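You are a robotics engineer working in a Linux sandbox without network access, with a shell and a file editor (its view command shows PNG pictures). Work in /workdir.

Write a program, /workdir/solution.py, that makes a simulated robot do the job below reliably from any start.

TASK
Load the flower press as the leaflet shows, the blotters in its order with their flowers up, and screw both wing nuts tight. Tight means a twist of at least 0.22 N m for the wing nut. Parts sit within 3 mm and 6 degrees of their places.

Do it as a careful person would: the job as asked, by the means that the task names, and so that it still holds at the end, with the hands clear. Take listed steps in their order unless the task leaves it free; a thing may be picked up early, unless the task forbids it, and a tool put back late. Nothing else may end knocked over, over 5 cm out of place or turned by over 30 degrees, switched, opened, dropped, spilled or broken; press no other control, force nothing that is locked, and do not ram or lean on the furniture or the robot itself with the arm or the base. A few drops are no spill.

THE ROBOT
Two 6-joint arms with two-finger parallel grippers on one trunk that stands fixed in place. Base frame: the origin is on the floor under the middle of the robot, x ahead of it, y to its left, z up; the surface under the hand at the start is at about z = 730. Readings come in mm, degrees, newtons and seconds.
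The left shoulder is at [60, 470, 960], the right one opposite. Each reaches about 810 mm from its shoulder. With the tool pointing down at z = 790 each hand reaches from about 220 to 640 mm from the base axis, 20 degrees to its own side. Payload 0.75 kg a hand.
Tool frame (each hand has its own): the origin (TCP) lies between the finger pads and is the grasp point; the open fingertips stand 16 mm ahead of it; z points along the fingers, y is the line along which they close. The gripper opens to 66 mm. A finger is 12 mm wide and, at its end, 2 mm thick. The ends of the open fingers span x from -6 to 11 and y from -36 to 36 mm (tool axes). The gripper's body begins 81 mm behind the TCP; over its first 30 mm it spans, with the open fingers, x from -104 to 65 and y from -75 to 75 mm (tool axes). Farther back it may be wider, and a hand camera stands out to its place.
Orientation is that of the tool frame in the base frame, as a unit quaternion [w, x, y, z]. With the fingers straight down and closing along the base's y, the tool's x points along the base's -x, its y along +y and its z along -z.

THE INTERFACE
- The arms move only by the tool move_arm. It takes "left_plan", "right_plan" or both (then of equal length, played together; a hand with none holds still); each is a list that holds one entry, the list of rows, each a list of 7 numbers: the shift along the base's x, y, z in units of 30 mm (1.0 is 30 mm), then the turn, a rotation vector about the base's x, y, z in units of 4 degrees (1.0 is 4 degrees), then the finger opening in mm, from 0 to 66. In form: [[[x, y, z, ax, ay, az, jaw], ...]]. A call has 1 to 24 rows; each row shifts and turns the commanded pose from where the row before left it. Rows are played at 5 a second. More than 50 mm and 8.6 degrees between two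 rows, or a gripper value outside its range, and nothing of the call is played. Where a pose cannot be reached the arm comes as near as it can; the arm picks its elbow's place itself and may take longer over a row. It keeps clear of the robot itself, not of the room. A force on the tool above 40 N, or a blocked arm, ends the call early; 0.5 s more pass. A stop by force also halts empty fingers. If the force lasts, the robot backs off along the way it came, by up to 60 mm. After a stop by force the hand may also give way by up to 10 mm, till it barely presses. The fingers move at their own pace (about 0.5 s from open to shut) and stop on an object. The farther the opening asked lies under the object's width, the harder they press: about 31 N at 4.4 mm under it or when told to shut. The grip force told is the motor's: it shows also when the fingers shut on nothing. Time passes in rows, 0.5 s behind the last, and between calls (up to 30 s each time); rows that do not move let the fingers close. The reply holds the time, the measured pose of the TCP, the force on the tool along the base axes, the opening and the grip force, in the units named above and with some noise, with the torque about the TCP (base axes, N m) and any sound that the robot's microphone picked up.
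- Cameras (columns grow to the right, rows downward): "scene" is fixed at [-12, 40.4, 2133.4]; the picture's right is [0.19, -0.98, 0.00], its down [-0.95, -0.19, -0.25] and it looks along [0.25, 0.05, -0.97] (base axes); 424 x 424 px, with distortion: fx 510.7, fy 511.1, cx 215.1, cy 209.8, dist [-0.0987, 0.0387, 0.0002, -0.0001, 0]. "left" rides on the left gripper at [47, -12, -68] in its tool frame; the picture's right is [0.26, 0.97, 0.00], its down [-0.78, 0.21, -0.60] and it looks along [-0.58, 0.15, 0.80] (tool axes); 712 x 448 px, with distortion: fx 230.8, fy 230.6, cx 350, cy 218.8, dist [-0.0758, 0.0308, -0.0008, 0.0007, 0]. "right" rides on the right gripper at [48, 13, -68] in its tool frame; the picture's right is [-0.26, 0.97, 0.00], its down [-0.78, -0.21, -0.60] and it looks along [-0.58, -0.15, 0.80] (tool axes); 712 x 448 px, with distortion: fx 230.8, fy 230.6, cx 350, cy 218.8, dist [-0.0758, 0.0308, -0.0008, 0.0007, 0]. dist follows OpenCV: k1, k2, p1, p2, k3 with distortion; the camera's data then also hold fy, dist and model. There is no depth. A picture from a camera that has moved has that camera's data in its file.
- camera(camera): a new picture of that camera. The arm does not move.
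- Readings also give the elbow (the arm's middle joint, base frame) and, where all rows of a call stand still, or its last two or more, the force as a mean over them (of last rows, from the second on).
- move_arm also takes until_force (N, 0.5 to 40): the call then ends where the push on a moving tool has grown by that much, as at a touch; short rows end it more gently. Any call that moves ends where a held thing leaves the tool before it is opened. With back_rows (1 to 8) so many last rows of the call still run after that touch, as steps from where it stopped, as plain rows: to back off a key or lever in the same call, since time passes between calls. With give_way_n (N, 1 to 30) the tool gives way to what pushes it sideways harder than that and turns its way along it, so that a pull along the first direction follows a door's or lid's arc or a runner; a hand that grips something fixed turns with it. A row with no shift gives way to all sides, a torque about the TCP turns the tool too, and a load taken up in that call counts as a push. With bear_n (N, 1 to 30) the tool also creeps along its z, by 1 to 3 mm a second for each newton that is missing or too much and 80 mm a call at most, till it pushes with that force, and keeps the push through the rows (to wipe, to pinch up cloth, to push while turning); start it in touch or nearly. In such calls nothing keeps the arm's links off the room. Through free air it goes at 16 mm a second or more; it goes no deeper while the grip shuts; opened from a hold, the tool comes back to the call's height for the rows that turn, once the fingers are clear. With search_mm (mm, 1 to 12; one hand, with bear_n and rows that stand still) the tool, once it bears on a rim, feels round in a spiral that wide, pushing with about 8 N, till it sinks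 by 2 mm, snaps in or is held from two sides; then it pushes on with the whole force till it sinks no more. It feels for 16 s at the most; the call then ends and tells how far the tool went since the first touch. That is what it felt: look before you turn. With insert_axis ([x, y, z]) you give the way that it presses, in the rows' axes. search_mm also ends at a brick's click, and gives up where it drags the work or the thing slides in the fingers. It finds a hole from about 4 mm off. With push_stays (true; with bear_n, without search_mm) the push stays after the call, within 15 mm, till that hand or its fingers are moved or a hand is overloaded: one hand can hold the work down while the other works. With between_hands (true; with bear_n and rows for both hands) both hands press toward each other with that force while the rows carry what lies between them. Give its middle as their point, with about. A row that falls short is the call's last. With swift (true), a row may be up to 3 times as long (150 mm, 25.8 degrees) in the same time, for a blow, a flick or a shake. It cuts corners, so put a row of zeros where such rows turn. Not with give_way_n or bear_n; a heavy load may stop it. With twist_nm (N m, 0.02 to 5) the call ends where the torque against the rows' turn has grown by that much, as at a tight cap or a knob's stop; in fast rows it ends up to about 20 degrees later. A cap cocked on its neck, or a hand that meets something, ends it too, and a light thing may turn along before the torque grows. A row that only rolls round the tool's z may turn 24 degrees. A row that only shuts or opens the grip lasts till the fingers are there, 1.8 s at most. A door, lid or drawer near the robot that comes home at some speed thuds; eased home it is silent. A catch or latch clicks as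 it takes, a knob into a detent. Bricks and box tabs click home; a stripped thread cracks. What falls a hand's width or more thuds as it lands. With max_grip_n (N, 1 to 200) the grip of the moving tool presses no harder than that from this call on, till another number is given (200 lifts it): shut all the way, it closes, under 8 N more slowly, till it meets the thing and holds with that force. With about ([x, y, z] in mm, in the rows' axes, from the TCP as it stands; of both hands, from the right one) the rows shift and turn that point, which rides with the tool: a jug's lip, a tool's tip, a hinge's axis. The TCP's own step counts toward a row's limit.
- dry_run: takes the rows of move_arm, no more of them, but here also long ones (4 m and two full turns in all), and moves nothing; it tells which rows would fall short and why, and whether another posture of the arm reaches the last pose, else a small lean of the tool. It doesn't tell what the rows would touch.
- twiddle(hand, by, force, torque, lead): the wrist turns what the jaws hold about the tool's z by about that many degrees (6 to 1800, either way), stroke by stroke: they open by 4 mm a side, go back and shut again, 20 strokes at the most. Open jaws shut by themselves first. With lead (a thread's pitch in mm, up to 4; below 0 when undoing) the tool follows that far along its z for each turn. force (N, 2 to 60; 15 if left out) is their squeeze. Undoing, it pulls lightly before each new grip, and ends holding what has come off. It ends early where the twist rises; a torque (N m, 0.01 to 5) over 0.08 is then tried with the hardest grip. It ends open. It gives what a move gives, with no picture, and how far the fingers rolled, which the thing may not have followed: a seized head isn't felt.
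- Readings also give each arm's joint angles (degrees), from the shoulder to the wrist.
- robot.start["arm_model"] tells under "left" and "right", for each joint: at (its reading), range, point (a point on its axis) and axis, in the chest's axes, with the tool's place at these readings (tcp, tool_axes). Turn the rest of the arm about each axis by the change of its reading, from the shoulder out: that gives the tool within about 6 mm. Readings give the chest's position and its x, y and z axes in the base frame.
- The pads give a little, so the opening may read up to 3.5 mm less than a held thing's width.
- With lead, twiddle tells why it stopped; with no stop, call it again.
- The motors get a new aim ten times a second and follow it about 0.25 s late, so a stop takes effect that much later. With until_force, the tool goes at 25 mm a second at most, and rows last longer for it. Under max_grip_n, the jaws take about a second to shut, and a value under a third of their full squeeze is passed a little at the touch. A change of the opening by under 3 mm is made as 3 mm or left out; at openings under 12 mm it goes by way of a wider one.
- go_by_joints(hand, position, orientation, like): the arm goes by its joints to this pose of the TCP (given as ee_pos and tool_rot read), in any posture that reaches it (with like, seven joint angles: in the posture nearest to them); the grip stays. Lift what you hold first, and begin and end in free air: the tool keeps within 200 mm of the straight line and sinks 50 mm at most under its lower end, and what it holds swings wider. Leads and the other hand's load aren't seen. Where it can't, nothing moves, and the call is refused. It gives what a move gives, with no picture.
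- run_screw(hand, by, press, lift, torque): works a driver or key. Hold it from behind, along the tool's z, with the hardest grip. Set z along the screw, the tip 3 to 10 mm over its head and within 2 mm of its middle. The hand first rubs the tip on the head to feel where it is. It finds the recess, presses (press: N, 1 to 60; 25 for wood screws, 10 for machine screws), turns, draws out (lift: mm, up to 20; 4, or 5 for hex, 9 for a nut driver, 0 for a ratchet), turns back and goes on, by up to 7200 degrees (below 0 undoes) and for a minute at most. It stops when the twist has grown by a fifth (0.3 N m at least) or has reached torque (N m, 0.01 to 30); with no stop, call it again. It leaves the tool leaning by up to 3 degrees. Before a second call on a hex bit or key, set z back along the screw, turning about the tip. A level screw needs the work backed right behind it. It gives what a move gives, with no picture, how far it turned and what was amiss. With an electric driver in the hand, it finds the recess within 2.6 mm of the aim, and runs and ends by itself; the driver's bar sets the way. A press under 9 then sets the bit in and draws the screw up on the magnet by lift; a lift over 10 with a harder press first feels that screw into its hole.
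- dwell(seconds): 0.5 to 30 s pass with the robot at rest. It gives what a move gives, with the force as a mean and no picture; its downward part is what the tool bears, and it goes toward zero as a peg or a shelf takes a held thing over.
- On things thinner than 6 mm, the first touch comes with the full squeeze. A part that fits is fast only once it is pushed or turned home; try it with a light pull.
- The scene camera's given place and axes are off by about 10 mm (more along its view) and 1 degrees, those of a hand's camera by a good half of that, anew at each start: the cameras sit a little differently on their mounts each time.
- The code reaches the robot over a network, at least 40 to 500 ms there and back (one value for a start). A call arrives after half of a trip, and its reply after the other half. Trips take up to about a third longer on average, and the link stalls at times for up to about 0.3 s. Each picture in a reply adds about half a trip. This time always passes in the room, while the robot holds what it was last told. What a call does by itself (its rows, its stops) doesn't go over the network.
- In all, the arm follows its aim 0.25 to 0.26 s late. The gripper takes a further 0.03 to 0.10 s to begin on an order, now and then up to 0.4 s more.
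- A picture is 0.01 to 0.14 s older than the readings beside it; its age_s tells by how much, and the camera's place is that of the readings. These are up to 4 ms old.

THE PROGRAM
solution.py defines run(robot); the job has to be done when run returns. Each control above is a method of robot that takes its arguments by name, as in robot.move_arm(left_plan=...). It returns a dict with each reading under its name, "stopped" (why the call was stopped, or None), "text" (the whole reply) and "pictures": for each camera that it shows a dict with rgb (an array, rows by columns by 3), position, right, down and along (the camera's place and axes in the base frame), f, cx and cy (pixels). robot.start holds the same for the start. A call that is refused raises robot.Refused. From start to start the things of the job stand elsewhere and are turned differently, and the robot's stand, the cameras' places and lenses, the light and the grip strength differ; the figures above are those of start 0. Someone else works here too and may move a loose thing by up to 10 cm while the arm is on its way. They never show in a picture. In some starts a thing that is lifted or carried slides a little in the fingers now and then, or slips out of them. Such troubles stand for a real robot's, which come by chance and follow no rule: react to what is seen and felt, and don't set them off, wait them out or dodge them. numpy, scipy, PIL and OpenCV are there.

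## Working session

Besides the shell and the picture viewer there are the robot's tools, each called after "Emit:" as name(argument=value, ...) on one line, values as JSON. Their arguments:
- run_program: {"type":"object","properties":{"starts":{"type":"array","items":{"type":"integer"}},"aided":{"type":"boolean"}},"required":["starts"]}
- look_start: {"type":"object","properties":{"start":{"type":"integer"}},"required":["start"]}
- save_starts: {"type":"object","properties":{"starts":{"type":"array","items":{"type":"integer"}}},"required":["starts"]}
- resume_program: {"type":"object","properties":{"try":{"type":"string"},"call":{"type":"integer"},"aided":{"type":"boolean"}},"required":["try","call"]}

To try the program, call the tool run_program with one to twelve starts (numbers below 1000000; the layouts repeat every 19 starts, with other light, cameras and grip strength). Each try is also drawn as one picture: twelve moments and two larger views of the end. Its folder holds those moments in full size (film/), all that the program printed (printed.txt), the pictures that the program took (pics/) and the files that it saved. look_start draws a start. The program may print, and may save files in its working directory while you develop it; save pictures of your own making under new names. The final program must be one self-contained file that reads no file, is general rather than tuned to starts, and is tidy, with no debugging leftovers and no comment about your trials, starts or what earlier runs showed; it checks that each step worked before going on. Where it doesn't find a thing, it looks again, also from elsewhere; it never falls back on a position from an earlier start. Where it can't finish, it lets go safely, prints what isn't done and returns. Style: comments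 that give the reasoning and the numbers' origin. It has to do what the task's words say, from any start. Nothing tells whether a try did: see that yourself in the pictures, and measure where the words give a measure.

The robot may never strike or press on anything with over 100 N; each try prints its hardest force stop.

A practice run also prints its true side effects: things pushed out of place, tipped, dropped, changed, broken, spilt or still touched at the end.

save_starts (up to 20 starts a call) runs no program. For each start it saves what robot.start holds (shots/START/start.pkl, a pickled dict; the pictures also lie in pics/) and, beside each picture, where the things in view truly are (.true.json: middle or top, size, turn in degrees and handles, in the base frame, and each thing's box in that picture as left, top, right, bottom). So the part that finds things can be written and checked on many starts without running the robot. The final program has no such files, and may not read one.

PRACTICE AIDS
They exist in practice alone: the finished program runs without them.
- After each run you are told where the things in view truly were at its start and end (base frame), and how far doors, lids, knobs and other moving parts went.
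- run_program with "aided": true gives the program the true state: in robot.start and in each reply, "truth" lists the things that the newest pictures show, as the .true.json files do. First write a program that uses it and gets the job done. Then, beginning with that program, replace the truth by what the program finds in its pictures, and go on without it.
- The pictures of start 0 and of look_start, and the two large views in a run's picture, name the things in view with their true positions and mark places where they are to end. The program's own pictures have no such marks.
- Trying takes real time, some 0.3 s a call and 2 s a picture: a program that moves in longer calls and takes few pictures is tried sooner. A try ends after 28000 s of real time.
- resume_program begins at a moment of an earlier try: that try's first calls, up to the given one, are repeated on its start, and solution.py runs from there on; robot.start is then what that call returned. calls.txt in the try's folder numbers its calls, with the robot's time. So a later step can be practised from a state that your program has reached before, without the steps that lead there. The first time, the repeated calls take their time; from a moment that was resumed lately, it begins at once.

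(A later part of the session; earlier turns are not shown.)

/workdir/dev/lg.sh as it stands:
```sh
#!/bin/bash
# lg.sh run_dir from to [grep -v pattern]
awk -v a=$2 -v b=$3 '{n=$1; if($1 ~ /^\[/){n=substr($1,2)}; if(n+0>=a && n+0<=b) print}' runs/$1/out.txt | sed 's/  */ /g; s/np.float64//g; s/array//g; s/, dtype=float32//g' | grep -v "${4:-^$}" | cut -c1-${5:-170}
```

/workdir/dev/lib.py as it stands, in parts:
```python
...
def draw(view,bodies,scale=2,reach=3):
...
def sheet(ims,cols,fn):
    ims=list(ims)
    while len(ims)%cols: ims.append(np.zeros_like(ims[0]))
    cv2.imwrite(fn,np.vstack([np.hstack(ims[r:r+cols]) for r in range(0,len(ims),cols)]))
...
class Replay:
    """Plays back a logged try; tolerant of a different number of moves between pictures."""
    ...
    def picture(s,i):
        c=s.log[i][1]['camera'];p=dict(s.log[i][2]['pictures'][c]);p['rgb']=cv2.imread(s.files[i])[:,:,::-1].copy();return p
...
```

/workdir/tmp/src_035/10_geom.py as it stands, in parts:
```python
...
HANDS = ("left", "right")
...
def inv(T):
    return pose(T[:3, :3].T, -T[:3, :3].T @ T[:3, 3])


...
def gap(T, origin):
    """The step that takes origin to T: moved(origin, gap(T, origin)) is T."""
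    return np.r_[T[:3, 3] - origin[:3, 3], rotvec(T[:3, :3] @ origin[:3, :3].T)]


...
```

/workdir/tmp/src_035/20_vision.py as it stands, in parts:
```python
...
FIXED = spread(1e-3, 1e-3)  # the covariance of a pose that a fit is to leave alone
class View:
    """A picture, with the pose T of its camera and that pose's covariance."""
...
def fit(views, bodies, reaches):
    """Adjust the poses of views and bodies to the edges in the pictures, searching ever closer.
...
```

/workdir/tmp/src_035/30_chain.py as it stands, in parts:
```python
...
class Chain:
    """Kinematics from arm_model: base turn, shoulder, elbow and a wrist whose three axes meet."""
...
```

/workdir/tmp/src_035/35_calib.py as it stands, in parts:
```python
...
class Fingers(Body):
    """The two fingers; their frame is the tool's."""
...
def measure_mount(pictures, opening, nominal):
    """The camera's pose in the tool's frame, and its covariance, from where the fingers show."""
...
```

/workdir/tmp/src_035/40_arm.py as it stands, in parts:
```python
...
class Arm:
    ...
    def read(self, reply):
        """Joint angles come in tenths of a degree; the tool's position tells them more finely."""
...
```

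```bash
cd /workdir; cat src/70_stack.py src/72_nuts.py
```

```text
# ---------------------------------------------------------------- stacking the sheets and the washers

def read_order(bench):
    """The blotters' order, from the leaflet."""
    left, right = bench.arms
    for arm, eye in ((left, (-20, 110, 280)), (right, (-20, -60, 280)), (left, (20, 20, 250)), (right, (20, -150, 250))):
        T = reading_pose(arm, np.array(eye, float))
        if arm.reaches(T):
            bench.work_with(arm)
            bench.travel(arm, T)
            view = arm.look()
            order = read_leaflet(view)
            note("leaflet", arm.hand, order, view.dbg[:3]) #DEV
            if order:
                return order
    raise Trouble("the leaflet can't be read")


def sheet_seat(press, sheet):
    """The sheet's pose on the bolts at any height, lying the way round that it does."""
    flip = 0 if sheet.T[:3, 1] @ press.T[:3, 1] > 0 else 180
    return lambda height: press.T @ pose(rot(EZ * flip), height * EZ)


def plan_sheet(bench, sheet, obstacles):
    """The arm and the grip that reach both the sheet and the press.

    The grip is across the sheet near one end, from where the camera sees both holes. For a far press it lies
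    nearer the end and the hand leans back; close to the robot's platform the hand tilts away from that.
    Where something crowds the sheet, the fingers open less or take it farther along.
    """
    seat, options = sheet_seat(bench.press, sheet), []
    squeeze = 31 if sheet.kind == "top board" else 15  # card mustn't buckle
    tilts = (0, 3, -3, 6, -6, 9, -9) if sheet.place[2] > LOW_THINGS / 2 else (0,)  # on the mat both tips must be down
    offsets = {55: 0, 66: 3, 78: 7, 20: 60, -20: 110, -55: 160}  # from its middle, with their prices
    for arm, offset, lean, tilt, narrower in product(bench.arms, offsets, range(0, 43, 3), tilts, (0, 8)):
        end = np.sign(sheet.T[:3, 1] @ (arm.shoulder - bench.press.place))
        depth = min(sheet.thick / 2 + 3.5, 7) + 0.2 * abs(tilt)
        T = grasp(np.array([0, end * offset, sheet.thick / 2]), end * EY, depth, lean, tilt)
        cost = lean + 4 * abs(tilt) + 8 * narrower + offsets[offset]
        cost += 0.05 * norm(sheet.place - arm.shoulder) + bench.misgiving(sheet.T @ T)
        options.append((cost, arm, Grip(T, OPEN - narrower, 2 * SHEET_HALF[0], squeeze)))
    for _, arm, grip in sorted(options, key=lambda option: option[0]):
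        T = grip.on(sheet)
        if (has_room(arm, T, grip.opening, obstacles) and arm.reaches(T, MAX_STRETCH - 5)
                and has_room(arm, seat(bench.press.top) @ grip.T, OPEN, bench.press.bolts())
                and arm.reaches(seat(BOLT_TOP) @ grip.T, MAX_STRETCH - 5)):
            return arm, grip
    return None


def carry_to_bolts(bench, arm, seat):
    """Stop short of the press to see where it is, since the load will hide it, and go on to just over the bolts."""
    part = arm.held
    aside = -(85 if isinstance(part, Sheet) else 45) * bench.press.T[:3, 0]
    bench.travel(arm, aloft(shifted(seat(BOLT_TOP) @ inv(part.in_hand), aside), part))
    bench.see_press(bench.see_held(arm))
    arm.move(*(seat(BOLT_TOP + height) @ inv(part.in_hand) for height in (20, 7)), speed=25)
    bench.see_held(arm)


def take_loose(bench, kind, goal, plan):
    """Pick up the loose part of a kind that is nearest its goal and within reach.

    plan(bench, part, obstacles) gives the arm and the grip. If loose things lie so close that they leave no room,
    the fingers pass nearer to them: at worst they push them aside.
    """
    parts = sorted((part for part in bench.loose if part.kind == kind), key=lambda part: norm(part.place - goal))
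    for leeway, part in product((0, 3.5, 7), parts):
        found = plan(bench, part, bench.obstacles(part, leeway))
        if found:
            arm, grip = found
            note("take", kind, arm.hand, part.place, grip.T[:3, 3], grip.T[:3, 2], leeway) #DEV
            bench.pick(arm, part, grip)
            bench.loose.remove(part)
            return arm, part
    raise Trouble(f"no {kind} is within reach" if parts else f"no {kind} is in sight")


def add_layer(bench, sheet):
    bench.layers.append(sheet)
    bench.press.top += sheet.thick


def slide_on_sheet(bench, arm):
    """Thread the held sheet on, take it down to the stack and let go."""
    sheet, press = arm.held, bench.press
    seat = sheet_seat(press, sheet)

    def lower(height, speed):
        # The fingertips stand out below the sheet; they pass beside the stack, but would land on the base.
        arm.move(tips_over(seat(height) @ inv(sheet.in_hand), arm.opening, BASE_TOP + 0.7), speed=speed)

    carry_to_bolts(bench, arm, seat)
    bench.thread(arm, seat, (0.7, 0.7, 2.5, 0.7, 1, 0.45), lambda: lower(BOLT_TOP - 9, 6))
    add_layer(bench, sheet)
    lower(press.top - sheet.thick, 8)
    bench.see_held(arm)
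    note("  bottom", sheet.place[2] - press.top + sheet.thick) #DEV
    bench.release(arm)


def kind_on_top(press, view):
    top = shifted(press.T, press.top * EZ)
    if view.shows(apply(top, box_corners((22, 44), 0, 0)), press).all():
        return sheet_kind(lambda points: view.sample(view.project(apply(top, points))))
    return None


def load_sheet(bench, kind, level):
    """Put a sheet of this kind on the stack, as its layer number level."""
    press, views = bench.press, bench.overview.views

    def is_on_top():
        shown = [kind_on_top(press, view) for view in views]
        note("  on top", shown, sheet_kind.dbg) #DEV
        return shown.count(kind) > sum(other not in (kind, None) for other in shown)

    if len(bench.layers) == level:
        sheet = Sheet(kind, shifted(press.T, press.top * EZ))
        if bench.has_fallen_on(sheet) and is_on_top():
            add_layer(bench, sheet)
        else:
            arm, _ = take_loose(bench, kind, press.place, plan_sheet)
            slide_on_sheet(bench, arm)
            views = [arm.look()]
    if not is_on_top():
        raise Trouble(f"the {kind} isn't on top of the stack")


def plan_washer(bench, washer, obstacles, end):
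    """The arm, the grip across the washer's bar, and the washer's turn on the bolt."""
    press, options = bench.press, []
    turns = (0, 180, -25, 25, 155, 205) if washer.place[2] > BAR_TOP / 2 else range(0, 360, 30)
    for arm, turn, lean, tilt in product(bench.arms, turns, range(0, 41, 4), (0, 4, -4, 8, -8)):
        T = grasp(Washer.THICK / 2 * EZ, rot(EZ * turn) @ EY, 4, lean, tilt)
        inward = arm.shoulder - washer.place
        cost = lean + 3 * abs(tilt) + 0.2 * norm(inward) + 0.1 * angle_between(washer.T[:3, :3] @ T[:3, 0], inward)
        cost += 0.2 * norm(arm.shoulder - press.bolt(end)) + 0.4 * abs(wrap(turn, 180))
        options.append((cost + bench.misgiving(washer.T @ T), arm, Grip(T, 36, 2 * Washer.RADIUS)))
    for _, arm, grip in sorted(options, key=lambda option: option[0]):
        turn = heading(arm.shoulder - press.bolt(end)) - heading(grip.T[:3, 0])  # the camera towards the shoulder
        T = pose(rot(EZ * turn), press.bolt(end)) @ grip.T
        if (has_room(arm, grip.on(washer), grip.opening, obstacles)
                and has_room(arm, T, grip.opening, [press.stack()]) and arm.reaches(T, MAX_STRETCH - 5)):
            washer.turn = turn
            return arm, grip
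    return None


def load_washer(bench, end):
    """Put a washer over the bolt at one end. It is let go there: it would jam if the hand led it down."""
    press, views = bench.press, bench.overview.views

    def seat(height):
        return pose(rot(EZ * washer.turn), press.bolt(end, height))

    def push_on():
        if washer.height_over_bolts() > -3:
            arm.dip(washer.height_over_bolts() + 4.5)

    if bench.has_fallen_on(Washer(pose(np.eye(3), press.bolt(end, press.top)))):
        bench.washers.add(end)
    if end not in bench.washers:
        arm, washer = take_loose(bench, "washer", press.bolt(end), partial(plan_washer, end=end))
        carry_to_bolts(bench, arm, seat)
        bench.thread(arm, seat, (0.6, 0.6, 3, 2, 2, 3), push_on)
        bench.washers.add(end)
        bench.release(arm)
        views = [arm.look()]
    seated = Washer(pose(np.eye(3), press.bolt(end, press.top)))
    seated.see(views)
    note("  washer", seated.place - press.bolt(end, press.top), seated.seen, seated.expected) #DEV
    keep("washer", views, seated) #DEV
    if seated.share < 0.4 or norm(seated.place - press.bolt(end, press.top)) > 3:
        if len(bench.washers) + sum(part.kind == "washer" for part in bench.loose) > 2:
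            bench.washers.remove(end)
        raise Trouble("the washer isn't on the top board")


# ---------------------------------------------------------------- bringing a wing nut to its bolt
# A nut lies on its side, but has to be turned with the hand upright. So it is first stood up on a bare spot:
# a hand that leans one way as it takes it and the other way as it puts it down turns it by a right angle.

# Where a nut can be taken: a point, the line across it, its width there, and a price for a poorer hold.
NUT_HOLDS = [*((np.array([0, side * y, z]), rot(EX * -31 * side) @ EY, 9.5, price)  # one wing by its edges
               for side in (-1, 1) for y, z, price in ((11, 12, 0), (13, 15.4, 6))),
             (np.array([0, 0, 15]), EY, 35.2, 20),  # both wing tips
             *((np.array([x, 0, 4.4]), EZ, 8.7, 10) for x in (-5, 5)),  # the hub by its ends, clear of the wings
             *((np.array([0, 0, 4.4]), rot(EZ * turn) @ EX, 14.0, 10) for turn in (0, -30, 30))]  # or by its sides


def screwing_arm(bench, end, press=None, stretch=MAX_STRETCH - 2):
    """The arm that can work upright over the bolt at this end, or None."""
    T = pose(DOWN, (press or bench.press).bolt(end, BOLT_TOP + 15))
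    arm = min(bench.arms, key=lambda arm: arm.stretch(T))
    return arm if arm.stretch(T) < stretch else None


def nut_grips(nut):
    """Ways to take a nut as it lies, each with its price.

    The pads should lie flat on it. Where room or reach forbid that they may be a little askew: the nut yields.
    """
    for (point, across, width, price), side in product(NUT_HOLDS, (-1, 1)):
        closing = side * nut.T[:3, :3] @ across
        slope = angle_between(closing, -EZ) - 90
        if abs(slope) < 33:
            for lean, tilt, turn in product(range(-48, 49, 4), (0, -7, 7, -14, 14), (0, -12, 12)):
                T = grasp(apply(nut.T, point), rot(EZ * turn) @ np.cross(EZ, closing), 4.5, lean, tilt - slope)
                grip = Grip(inv(nut.T) @ T, width + 10, width)
                lost = grip.on(nut)[2, 3] - T[2, 3]  # of the pads' depth, because the floor is in the way
                if lost < 4.5:
                    yield price + 1.5 * abs(tilt) + 1.5 * abs(turn) + 4 * lost + 0.1 * abs(lean), grip


def snags(nut, grip):
    """Whether a finger would meet the nut anywhere but on its pad, as it comes down or closes."""
    points = np.vstack([7 * ring(24) + z * EZ for z in (0, 3, 6, 8.7)] + nut.solids[1:])
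    points = np.vstack([apply(inv(shifted(grip.on(nut), rise * EZ)) @ nut.T, points) for rise in (0, 3, 6, 10)])
    x, y, back = points[:, 0], abs(points[:, 1]), TIP_Z - points[:, 2]
    return ((back > 0.5) & (x > TIP_X[0] - 0.35 * back) & (x < TIP_X[1] + 0.25 * back)
            & (y > grip.width / 2 + 2.5) & (y < grip.opening / 2 + TIP_THICK + 0.45 * back + 1)).any()


def upright_grip(arm, nut, obstacles):
    """The grip on a standing nut's wing tips with the tool's axis along the thread, or None."""
    grips = [Grip(grasp(side * PAD_X * EX + 14 * EZ, side * EX, 7), 50, 35.2) for side in (-1, 1)]
    grips = [grip for grip in grips if has_room(arm, grip.on(nut), grip.opening, obstacles)]
    return min(grips, key=lambda grip: abs(arm.wound(grip.on(nut))), default=None)


class NutMove:
    """Plans to move a nut to a bare spot, on its way to the bolt at one end.

    The aim is to "stand" it where the bolt's arm can take it upright; or to "lay" it as it lies, but where and
    turned so that it can then be stood up; or failing both, just to "shift" it and see how it comes to rest.
    """

    GOOD = 40  # the price of a sound plan; one for a nut that lies handy is about 25

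    def __init__(self, bench, nut, end):
        self.bench, self.nut, self.end = bench, nut, end
        self.attitude = nut.T[:3, :3]
        self.obstacles = bench.obstacles(but=nut)
        grips = [(price + bench.misgiving(nut.T @ grip.T), grip) for price, grip in nut_grips(nut)]
        self.grips = sorted(grips, key=lambda option: option[0])
        spots = level_grid(MAT_HALF - 30, 35, 0).reshape(-1, 3)
        bare = bench.overview.at(bench.overview.elbow_room, spots) > 28
        bare &= ~covers(bench.press.T, BASE_HALF + 40, spots)
        self.spots = sorted(spots[bare], key=lambda spot: norm(spot - bench.press.bolt(end)))[:25]

    def rests(self, in_hand, aim):
        """(price, pose at the origin) for letting go of the held nut, with the hand clear of the mat."""
        if aim == "stand":  # it may lean by 20 degrees, which keeps the hand higher: it topples only beyond 40
            attitudes = [(lean, rot(unit(np.cross(EZ, in_hand[2, :3])) * lean)) for lean in (0, 5, 10, 15, 20)]
        elif self.attitude[2, 2] < -0.9:  # on its wing tips; tipped, it falls on its side
            attitudes = [(0, R) for R in (self.attitude @ rot(EY * tip) for tip in (-20, 20)) if R[2, 2] > -0.95]
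        else:  # level, if the hand allows
            pitch = 0 if self.nut.stands else 90 - angle_between(self.attitude[:, 2], EZ)
            level = rot(unit(np.cross(EZ, self.attitude[:, 2])) * pitch) @ self.attitude
            attitudes = [(0, level), (10, self.attitude)] if abs(pitch) > 8 else [(0, self.attitude)]
        rests = [(price, pose(R, -(np.vstack(self.nut.solids) @ R[2]).min() * EZ)) for price, R in attitudes]
        body = apply(inv(in_hand), np.vstack(HAND_BODY))
        return [(price, T) for price, T in rests if apply(T, body)[:, 2].min() > LOW_THINGS + 5][:2]

    def place(self, arm, in_hand, aim):
        """The cheapest (price, pose) to put the held nut down at, or None."""
        options, checks = [], 0
        for (price, rest), (rank, spot) in product(self.rests(in_hand, aim), enumerate(self.spots)):
            # The wrist is most at ease with the nut's foot, or else the fingers, pointing away from the shoulder.
            way = -rest[:3, 2] if aim == "lay" else (rest @ inv(in_hand))[:3, 2]
            easy = heading(spot - arm.shoulder) - heading(way)
            options += [(price + 0.1 * abs(turn) + 0.3 * rank, easy + turn, spot, rest) for turn in range(-180, 180, 30)]
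        for price, yaw, spot, rest in sorted(options, key=lambda option: option[0]):
            T = pose(rot(EZ * yaw), spot) @ rest
            tool = T @ inv(in_hand)
            if (arm.stretch(tool) > MAX_STRETCH - 10 or not has_room(arm, tool, 20, self.obstacles)
                    or arm.joints_for(tool)[4] < 25):
                continue
            if aim == "stand":
                stood = Nut(pose(rot(EZ * heading(T[:3, 0])), T[:3, 3] * [1, 1, 0]))
                if upright_grip(screwing_arm(self.bench, self.end), stood, self.obstacles):
                    return price, T
            elif aim == "shift" or NutMove(self.bench, Nut(T), self.end).plan("stand", self.GOOD, first=True):
                return price, T
            elif (checks := checks + 1) > 12:
                break
        return None

    def plan(self, aim, limit, first):
        """The cheapest (or the first) plan under a price limit, as (arm, grip); None if there is none."""
        best = None
        arms = sorted(self.bench.arms, key=lambda arm: norm(self.nut.place - arm.shoulder))
        for (price, grip), arm in product(self.grips, arms):
            if price >= limit or (first and best):
                break
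            T = grip.on(self.nut)
            in_hand = inv(T) @ self.nut.T
            if arm.stretch(T) > MAX_STRETCH - 2:
                continue
            price += 45 * snags(self.nut, grip)  # the nut then shifts, but is mostly caught all the same
            if (any(price + more < limit for more, _ in self.rests(in_hand, aim))
                    and has_room(arm, T, grip.opening, self.obstacles)):
                found = self.place(arm, in_hand, aim)
                if found and price + found[0] < limit:
                    best, limit = (arm, grip), price + found[0]
        self.dbg = limit #DEV
        return best

    def carry_out(self):
        """Stand the nut up, or else bring it to where that goes well. Returns where it is then."""
        aims = [("stand", self.GOOD + 5), ("lay", 35), ("stand", 80), ("lay", 120)] if self.attitude[2, 2] > -0.5 else []
        for aim, limit in aims + [("shift", 120)]:
            plan = self.plan(aim, limit, first=aim != "stand")
            if plan:
                arm, grip = plan
                note("move nut", aim, arm.hand, "%.0f" % self.dbg, grip.width, "lean %.0f" % angle_between(grip.on(self.nut)[:3, 2], -EZ)) #DEV
                self.bench.pick(arm, self.nut, grip)
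                # It never sits in the fingers quite as planned.
                found = self.place(arm, self.nut.in_hand, aim) or self.place(arm, self.nut.in_hand, "shift")
                if found is None:
                    raise Trouble("the wing nut sits askew in the fingers")
                note("  to", "%.0f" % found[0], found[1][:3, 3], found[1][2, :3], arm.joints_for(found[1] @ inv(self.nut.in_hand))) #DEV
                self.bench.set_down(arm, found[1])
                return apply(found[1], NUT_MIDDLE)
        raise Trouble("the wing nut is out of reach")


def look_for_nut(bench, place):
    """Look at a place from close by and from two sides. Returns the nut there, or None."""
    arm = min(bench.arms, key=lambda arm: norm(place - arm.shoulder))
    bench.work_with(arm)
    views = []
    for distance, yaw in ((165, 0), (150, -70 * arm.side)):
        T = arm.viewpoint(place, distance, yaw)
        if T is not None and arm.reaches(aloft(T), MAX_STRETCH + 10):
            T = aloft(T)
            bench.travel(arm, T if off_platform(arm, T, OPEN) else shifted(T, 20 * EZ), OPEN)
            views.append(bench.look(arm))
    nut = recognise_nut(views, place)
    note("  nut?", place.round(), nut and (nut.place, nut.T[2, :3], "%.2f" % nut.share)) #DEV
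    keep("nut", views, *([nut] if nut else [])) #DEV
    return nut


def fetch_nut(bench):
    """Find a nut and take it upright by its wing tips. Returns the arm, and the end whose bolt it is for."""
    nut = None
    while nut is None:
        if not bench.nut_places:
            raise Trouble("no wing nut is in sight")
        # The farther one goes first: the hand has to lean low over the bolts for it.
        distances = [min(norm(place - arm.shoulder) for arm in bench.arms) for place in bench.nut_places]
        nut = look_for_nut(bench, bench.nut_places.pop(np.argmax(distances[:2 - len(bench.nuts)])))
    end = min((end for end in ENDS if end not in bench.nuts), key=lambda end: norm(nut.place - bench.press.bolt(end)))
    arm = screwing_arm(bench, end)
    for _ in range(5):
        grip = nut.stands and upright_grip(arm, nut, bench.obstacles(but=nut))
        if grip:
            bench.pick(arm, nut, grip)
            return arm, end
        nut = look_for_nut(bench, NutMove(bench, nut, end).carry_out())
        if nut is None:
            raise Trouble("the wing nut isn't where it was put")
    raise Trouble("the wing nut won't stand")


def start_nut(bench, count):
    """Set a nut on a free bolt, so that there are count of them, and give it a first turn."""
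    for end in ENDS:
        nut = Nut(pose(np.eye(3), bench.press.bolt(end, BOLT_TOP - 6)))
        if end not in bench.nuts and bench.has_fallen_on(nut, range(0, 180, 10)):
            bench.nuts[end] = nut
    if len(bench.nuts) >= count:
        return
    bring_within_reach(bench)
    arm, end = fetch_nut(bench)
    nut, press = arm.held, bench.press

    def wound(yaw):
        return arm.wound(pose(rot(EZ * yaw), press.bolt(end)) @ inv(nut.in_hand))

    def seat(height):
        return pose(rot(EZ * yaw), press.bolt(end, height))

    def turn_on(angle):
        arm.bear(2)
        arm.roll(angle, 16)

    yaw = min(range(0, 360, 5), key=lambda yaw: abs(wound(yaw) - 160))
    try:
        carry_to_bolts(bench, arm, seat)
        # The bolt's first 6 mm are plain: the nut slides down them as it begins to turn.
        bench.thread(arm, seat, (0.6, 0.6, 3, 1, 1, 5), lambda: turn_on(80))
        turn_on(arm.wound() + 160)
        bench.see_held(arm)
        note("  started", nut.place - press.bolt(end)) #DEV
    finally:
        if nut.threaded:
            bench.nuts[end] = nut
    bench.release(arm)
```

```bash
cd /workdir; cat src/74_press.py src/76_screw.py src/90_run.py; ls runs | tail -30; ls runs/035_start116 | head -30
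```

```text
# ---------------------------------------------------------------- sliding the press
# Where the press stands far off, no arm reaches one of its bolts upright. It is then drawn nearer by its
# top board, whose holes take the bolts along, and slid back in the end.

def sweep_is_bare(bench, goal):
    """Whether the base meets nothing on its way to a pose."""
    press, overview = bench.press, bench.overview
    outline = level_grid(BASE_HALF + 6, 4, 0).reshape(-1, 3)
    points = np.vstack([apply(moved(press.T, share * gap(goal, press.T)), outline) for share in (0.25, 0.5, 0.75, 1)])
    points = points[~covers(press.T, BASE_HALF + 9, points)]
    return (overview.at(overview.elbow_room, points) > 0).all()


def slide_press(bench, goal):
    board, options = bench.layers[-1], []
    for arm, side, offset, lean in product(bench.arms, (-1, 1), (0, 25), range(0, 41, 4)):
        T = grasp(np.array([0, side * offset, bench.press.top - 3]), side * EY, 5, lean)  # in the press's frame
        options.append((lean + 0.3 * offset + 0.1 * arm.stretch(bench.press.T @ T), arm, T))
    for _, arm, grip in sorted(options, key=lambda option: option[0]):
        if all(has_room(arm, T @ grip, OPEN, Press(T).bolts(bench.nuts)) and arm.stretch(T @ grip) < MAX_STRETCH - 8
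               for T in (bench.press.T, goal)):
            break
    else:
        raise Trouble("the press is out of reach")
    note("slide", arm.hand, grip[:3, 3], gap(goal, bench.press.T)) #DEV
    press = bench.press
    bench.work_with(arm)
    bench.travel(arm, aloft(shifted(press.T @ grip, -60 * press.T[:3, 0])), OPEN)
    arm.restate()
    bench.see_press(bench.look(arm))
    bench.travel(arm, shifted(press.T @ grip, 15 * EZ))
    bench.look(arm)
    arm.move(press.T @ grip, speed=12)
    arm.settle(press.T @ grip, (1.5, 3, 1.5, 1.5, 1.5, 1.5))
    arm.grip(0, 31)
    if abs(arm.opening - 2 * SHEET_HALF[0]) > 5:
        raise Trouble(f"the fingers missed the {board.kind}")
    grip = inv(press.T) @ arm.tool
    arm.move(goal @ grip, speed=8)
    # The drag holds the soft arm back by some millimetres; aim that much farther.
    arm.move(moved(goal @ grip, gap(goal @ grip, arm.tool) * [1, 1, 0, 0, 0, 1]), speed=8)
    arm.grip(OPEN)
    press.T = arm.tool @ inv(grip)
    press.T = pose(rot(EZ * heading(press.T[:3, 0])), press.place * [1, 1, 0])
    bench.travel(arm, aloft(shifted(arm.tool, -60 * press.T[:3, 0])))
    bench.see_press(bench.look(arm))


def bring_within_reach(bench):
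    """Slide the press, if need be and by as little as will do, till both bolts can be worked upright."""
    if all(screwing_arm(bench, end) for end in ENDS):
        return
    steps = product(range(-70, 1, 7), range(-70, 71, 7), range(-28, 29, 4))
    for x, y, turn in sorted(steps, key=lambda step: norm(step[:2]) + 0.9 * abs(step[2])):
        goal = moved(bench.press.T, np.array([x, y, 0, 0, 0, turn], float))
        if all(screwing_arm(bench, end, Press(goal), MAX_STRETCH - 12) for end in ENDS) and sweep_is_bare(bench, goal):
            slide_press(bench, goal)
            bench.survey()
            if all(screwing_arm(bench, end) for end in ENDS):
                return
            break
    raise Trouble("a bolt is out of reach")


def slide_back(bench):
    """Bring the press back to where it stood at the start, if the way is free; screwing also shifts it a little."""
    bench.survey()
    if sweep_is_bare(bench, bench.press_home):
        for _ in range(3):
            astray = gap(bench.press_home, bench.press.T)
            if norm(astray[:2]) < 2 and abs(astray[5]) < 1.5:
                return
            slide_press(bench, bench.press_home)


# ---------------------------------------------------------------- screwing a nut down
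# The fingers take the hub and lie against the wings, so they can't slip round; the wrist turns half a
# turn, opens and goes back. The thread has a pitch of 1 mm.

# The twist is read from the motors, with 0.05 N m of friction and 0.04 of noise in it; the job asks for 0.22 N m.
TIGHT = 0.32  # N m, over what a free nut reads
SNUG = 0.12
WRIST_END = -165.0  # of its range of 175 degrees


def see_on_bolt(bench, arm, end):
    """Fit the press and the nut on its bolt. The press may have turned along with the nut, about that bolt."""
    nut, press, view = bench.nuts[end], bench.press, bench.look(arm)
    rest, bolt = press.T, pose(np.eye(3), end * BOLT_Y * EY)
    fit_from(press, (rest @ bolt @ pose(rot(EZ * -turn)) @ inv(bolt) for turn in range(0, 41, 4)),
             lambda: press.see([view]), 0.8)
    note("  press", press.place[:2], "%.1f" % heading(press.T[:3, 0]), press.seen, press.expected, view.locked) #DEV
    if press.seen < 15 or press.share < 0.6:
        press.T = rest
    yaw, place = heading(nut.T[:3, 0]), press.bolt(end, nut.place[2])
    fit_from(nut, (pose(rot(EZ * (yaw + turn)), place) for turn in sorted(range(-90, 90, 10), key=abs)),
             lambda: refit([view], nut, (6, 3, 2), spread([1.5, 1.5, 0.7], [0.5, 0.5, 8])), 0.7)
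    note("  on bolt", nut.place - bench.press.bolt(end, bench.press.top + Washer.THICK), "%.0f %.2f" % (heading(nut.T[:3, 0]), nut.share)) #DEV
    if nut.share < 0.4:
        keep("on bolt", [view], nut) #DEV
        nut.T = pose(rot(EZ * yaw), place)
        raise Trouble("the wing nut isn't on its bolt")


def hub_pose(arm, nut):
    """The tool over the hub, turned 22 degrees on so that its pads already touch the wings; the wrist wound back."""
    grip = grasp(np.array([PAD_X, 0, 4.3]), EX, 0)
    poses = [pose(rot(EZ * (heading(nut.T[:3, 0]) + turn)), nut.place) @ grip for turn in (68, 248)]
    return min(poses, key=lambda T: abs(arm.wound(T) - 78))


def twist(arm):
    """The twist on the tool, as a mean over a moment's rest."""
    arm.send([[0, 0, 0, 0, 0, 0, arm.jaw]] * 4)
    return float(arm.reply[f"{arm.hand}_ft_torque"][2])


def run_down(arm, nut):
    """Half a turn, or less if the nut meets its washer. A light push keeps the thread from lifting the press."""
    arm.bear(1)
    wound = arm.wound() #DEV
    nut.seated = bool(arm.roll(min(180, arm.wound() - WRIST_END), 14, twist_nm=SNUG))
    if not nut.seated:
        nut.free_twists.append(twist(arm))
    note("  stroke", "%.0f" % (wound - arm.wound()), nut.seated, arm.reply[f"{arm.hand}_ft_torque"][2], arm.reply[f"{arm.hand}_contact_force"], "tips %.1f" % (arm.tool[2, 3] - 74)) #DEV


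def tighten(arm, nut, washer_top):
    """Turn on by 6 degrees at a time, which adds some 0.05 N m, till two readings in a row say that it is tight.

    The hand bears down meanwhile, or the press would turn along on the mat. That may make the fingers slip
    down the hub; on the washer their friction would pass for twist, so they then have to take hold anew.
    """
    twists, push = [0.0, 0.0], 4
    arm.bear(push)
    while arm.wound() > WRIST_END and push < 14:
        arm.roll(6, 2)
        twists.append(twist(arm) - np.median(nut.free_twists))
        note("    step %.0f %.2f" % (arm.wound(), arm.reply[f"{arm.hand}_ft_torque"][2]), arm.reply[f"{arm.hand}_contact_force"], "tips %.1f" % (arm.tool[2, 3] - 74)) #DEV
        if arm.tool[2, 3] - TIP_Z < washer_top + 1:
            break
        now = np.mean(twists[-2:])
        if now >= TIGHT:
            nut.tight = True
            break
        if len(twists) > 7 and now < SNUG / 2:  # it still turns freely
            nut.seated = False
            break
        if len(twists) > 5 and SNUG < now < np.mean(twists[-5:-3]) + 0.05:  # the press turns along
            push += 3
            arm.bear(push)


def screw_down(bench, end, finish):
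    """Turn the nut at this end down to its washer and, to finish, tight."""
    arm, nut = screwing_arm(bench, end, stretch=MAX_STRETCH + 8), bench.nuts[end]
    if arm is None:
        raise Trouble("a bolt is out of reach")
    if nut.tight:
        return
    bench.work_with(arm)
    nut.T = pose(nut.T[:3, :3], bench.press.bolt(end, nut.place[2]))  # the press has shifted since
    bench.travel(arm, aloft(hub_pose(arm, nut)), 50)
    arm.restate()
    see_on_bolt(bench, arm, end)
    arm.move(shifted(hub_pose(arm, nut), 25 * EZ))
    see_on_bolt(bench, arm, end)
    arm.move(hub_pose(arm, nut), speed=10)
    for _ in range(24):  # 5 mm of thread take 11 strokes
        see_on_bolt(bench, arm, end)
        if nut.tight if finish else nut.seated:
            bench.travel(arm, aloft(arm.tool))
            return
        arm.roll(arm.wound() - arm.wound(hub_pose(arm, nut)), 22)
        arm.settle(hub_pose(arm, nut), (1.2, 1.5, 1.5, 1.5, 1.5, 6))
        arm.grip(0, 31)
        wound, before = arm.wound(), arm.tool
        if 9 < arm.opening < 18:  # or else the fingers have missed the hub
            if nut.seated:
                tighten(arm, nut, bench.press.top + Washer.THICK)
            else:
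                run_down(arm, nut)
        else: note("TROUBLE (mild) hub missed", arm.opening) #DEV
        turned = wound - arm.wound()
        nut.T = pose(rot(EZ * (heading(nut.T[:3, 0]) - turned)), nut.place - turned / 360 * EZ)
        bench.press.T = shifted(bench.press.T, gap(arm.tool, before)[:3] * [1, 1, 0])  # as it has dragged the hand
        arm.grip(50)
        if arm.adrift:
            arm.restate()
    raise Trouble("the wing nut doesn't get tight")


# ---------------------------------------------------------------- the job

def plan_steps(blotters):
    """The leaflet's steps: (what it gets done, function, its details)."""
    kinds = [kind for blotter in blotters for kind in ("card", blotter)] + ["card", "top board"]
    steps = [(f"laying layer {level + 1}, the {kind}", load_sheet, kind, level) for level, kind in enumerate(kinds)]
    steps += [(f"putting on the {side} washer", load_washer, end) for side, end in zip(HANDS, ENDS)]
    steps += [("looking for the wing nuts", Bench.survey)]
    steps += [(f"setting on wing nut {count}", start_nut, count) for count in (1, 2)]
    # Both are run down before either is tightened, so that the top board stays level.
    steps += [(f"running the {side} nut down", screw_down, end, False) for side, end in zip(HANDS, ENDS)]
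    steps += [(f"tightening the {side} nut", screw_down, end, True) for side, end in zip(HANDS[::-1], ENDS[::-1])]
    return steps + [("sliding the press back", slide_back)]


def run(robot):
    to_do, bench = [("reading the leaflet and all that it shows",)], None
    try:
        bench = Bench(robot)
        to_do = plan_steps(bench.persist(read_order))
        while to_do:
            bench.persist(*to_do[0][1:])
            to_do.pop(0)
    except (Trouble, robot.Refused) as trouble:
        print(f"Stopped because {trouble}. Not done: {'; '.join(step[0] for step in to_do)}.")
    if bench:
        try:
            bench.free_hands()
            for arm in bench.arms:
                bench.park(arm)
        except (Trouble, robot.Refused) as trouble:
            print(f"The hands may not be clear: {trouble}.")
029_start43
029_start48
029_start51
029_start53
030_start45
030_start46
030_start50
030_start59
030_start68
030_start72
032_start55
032_start56
032_start69
032_start87
033_start100
033_start102
033_start103
033_start106
033_start88
033_start97
034_start104
034_start110
034_start112
034_start113
035_start116
035_start120
035_start124
035_start127
035_start128
035_start132
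calls.txt
film
film.png
kept.pkl
log.pkl
out.txt
pics
printed.txt
s01.pkl
solution.py
```

```bash
cd /workdir; dev/lg.sh 035_start116 0 110; cat > tmp/mnt.py <<'EOF'
exec(open('/workdir/dev/lib.py').read())
d='/workdir/runs/035_start116'
R=Replay(d)
cams=[(i,e[1]['camera']) for i,e in enumerate(R.log) if e[0]=='camera']
print(cams[:12])
ims=[]
for hand in HANDS:
    ch=Chain(R.start,hand);nominal=inv(ch.tool)@View(R.start['pictures'][hand]).T
    pics=[R.picture(i) for i,c in cams[:8] if c==hand]+[R.start['pictures'][hand]]
    M,cov=measure_mount(pics,66.0,nominal)
    print(hand,gap(M,nominal),np.sqrt(np.diag(cov)))
    for p in pics[:1]+pics[-1:]:
        v=View(p);v.T=M
        f=Fingers(66.0,FIXED)
        im=draw(v,[f],scale=1.4)
        fit([v],[f],(2,)) if 0 else None
        ims.append(im)
sheet(ims,2,'/workdir/tmp/a.png')
EOF
python3 tmp/mnt.py
```

```text
0 ===== 0 read_order () t=0
32 brass [8.48 6.71 3.43 3.26 3.17]
32 stock [20.01 0.23] [('pi', 125, -280, 11), ('ca', 125, 280, 12), ('ca', 42, 280, 10), ('ca', -125, -280, 10), ('wh', -42, -280, 10), ('ca', -125, 280, 10), ('bl', -42,
34 leaflet left ['white blotter', 'pink blotter', 'blue blotter'] (0.36809152364730835, ([-0.02, 0.16, -0.02]), ([-0.06, -0.15, 0.08]))
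34 ===== 1 load_sheet ('card', 0) t=87
34 take card left [ 41.53 280.1 10.46] [ 0. 51.9 11.5] [ 0. 0. -1.] 0
37 part [ 41.6 279.97 10.27] [-0. -0.] 112 112 True
39 part [ 41.59 279.79 9.73] [-0. -0.] 112 112 True
41 part [ 41.6 279.76 9.64] [ 0. -0.] 112 112 True
41 at grip [ 0.64 0.19 -1.04 0.05 0.17 0.18]
42 opening 0.0
43 TROUBLE the fingers missed the card
70 brass [7.52 7.48 2.5 1.32 1.11]
70 stock [19.97 0.16] [('pi', 125, -280, 11), ('ca', 125, 280, 13), ('wh', -41, -280, 10), ('ca', -125, 280, 10), ('ca', 42, 280, 10), ('bl', -41, 280, 10), ('ca', -125, 
70 fallen on? card [ 6.56 -0.5 3.67] 75 539
70 take card left [ 41.61 280.17 10.42] [ 0. 62.9 11.5] [ 0. 0. -1.] 0
74 part [ 41.6 279.77 10.2 ] [0. 0.] 112 112 True
76 part [ 41.6 279.42 9.73] [ 0. -0.] 112 112 True
79 part [ 41.58 279.17 9.69] [-0. -0.] 109 112 True
79 at grip [-0.05 0.08 0.62 -0.02 -0.1 -0.13]
80 opening 0.0
81 TROUBLE the fingers missed the card
108 brass [7.54 6.83 2.59 2.18 2.16]
108 stock [19.96 0.19] [('pi', 125, -280, 10), ('ca', -125, -280, 10), ('ca', 124, 280, 12), ('wh', -42, -280, 10), ('ca', 42, 280, 11), ('ca', -125, 280, 10), ('bl', -42
108 fallen on? card [-9.21 -1.64 3.77] 168 577
108 take card left [ 41.57 280. 10.71] [ 0. 74.9 11.5] [ 0. 0. -1.] 0
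Stopped because the fingers missed the card. Not done: laying layer 1, the card; laying layer 2, the white blotter; laying layer 3, the card; laying layer 4, the pink blo
[(9, 'right'), (12, 'right'), (15, 'right'), (18, 'right'), (22, 'left'), (25, 'left'), (28, 'left'), (31, 'left'), (33, 'left'), (36, 'left'), (38, 'left'), (40, 'left')]
left [-3.96 -1.52  0.28  0.53  0.14  1.22] [0.61 0.93 0.68 0.51 0.39 0.37]
right [-0.77 -1.44 -1.84  0.29 -0.27  0.42] [0.53 0.85 0.49 0.46 0.37 0.36]
```

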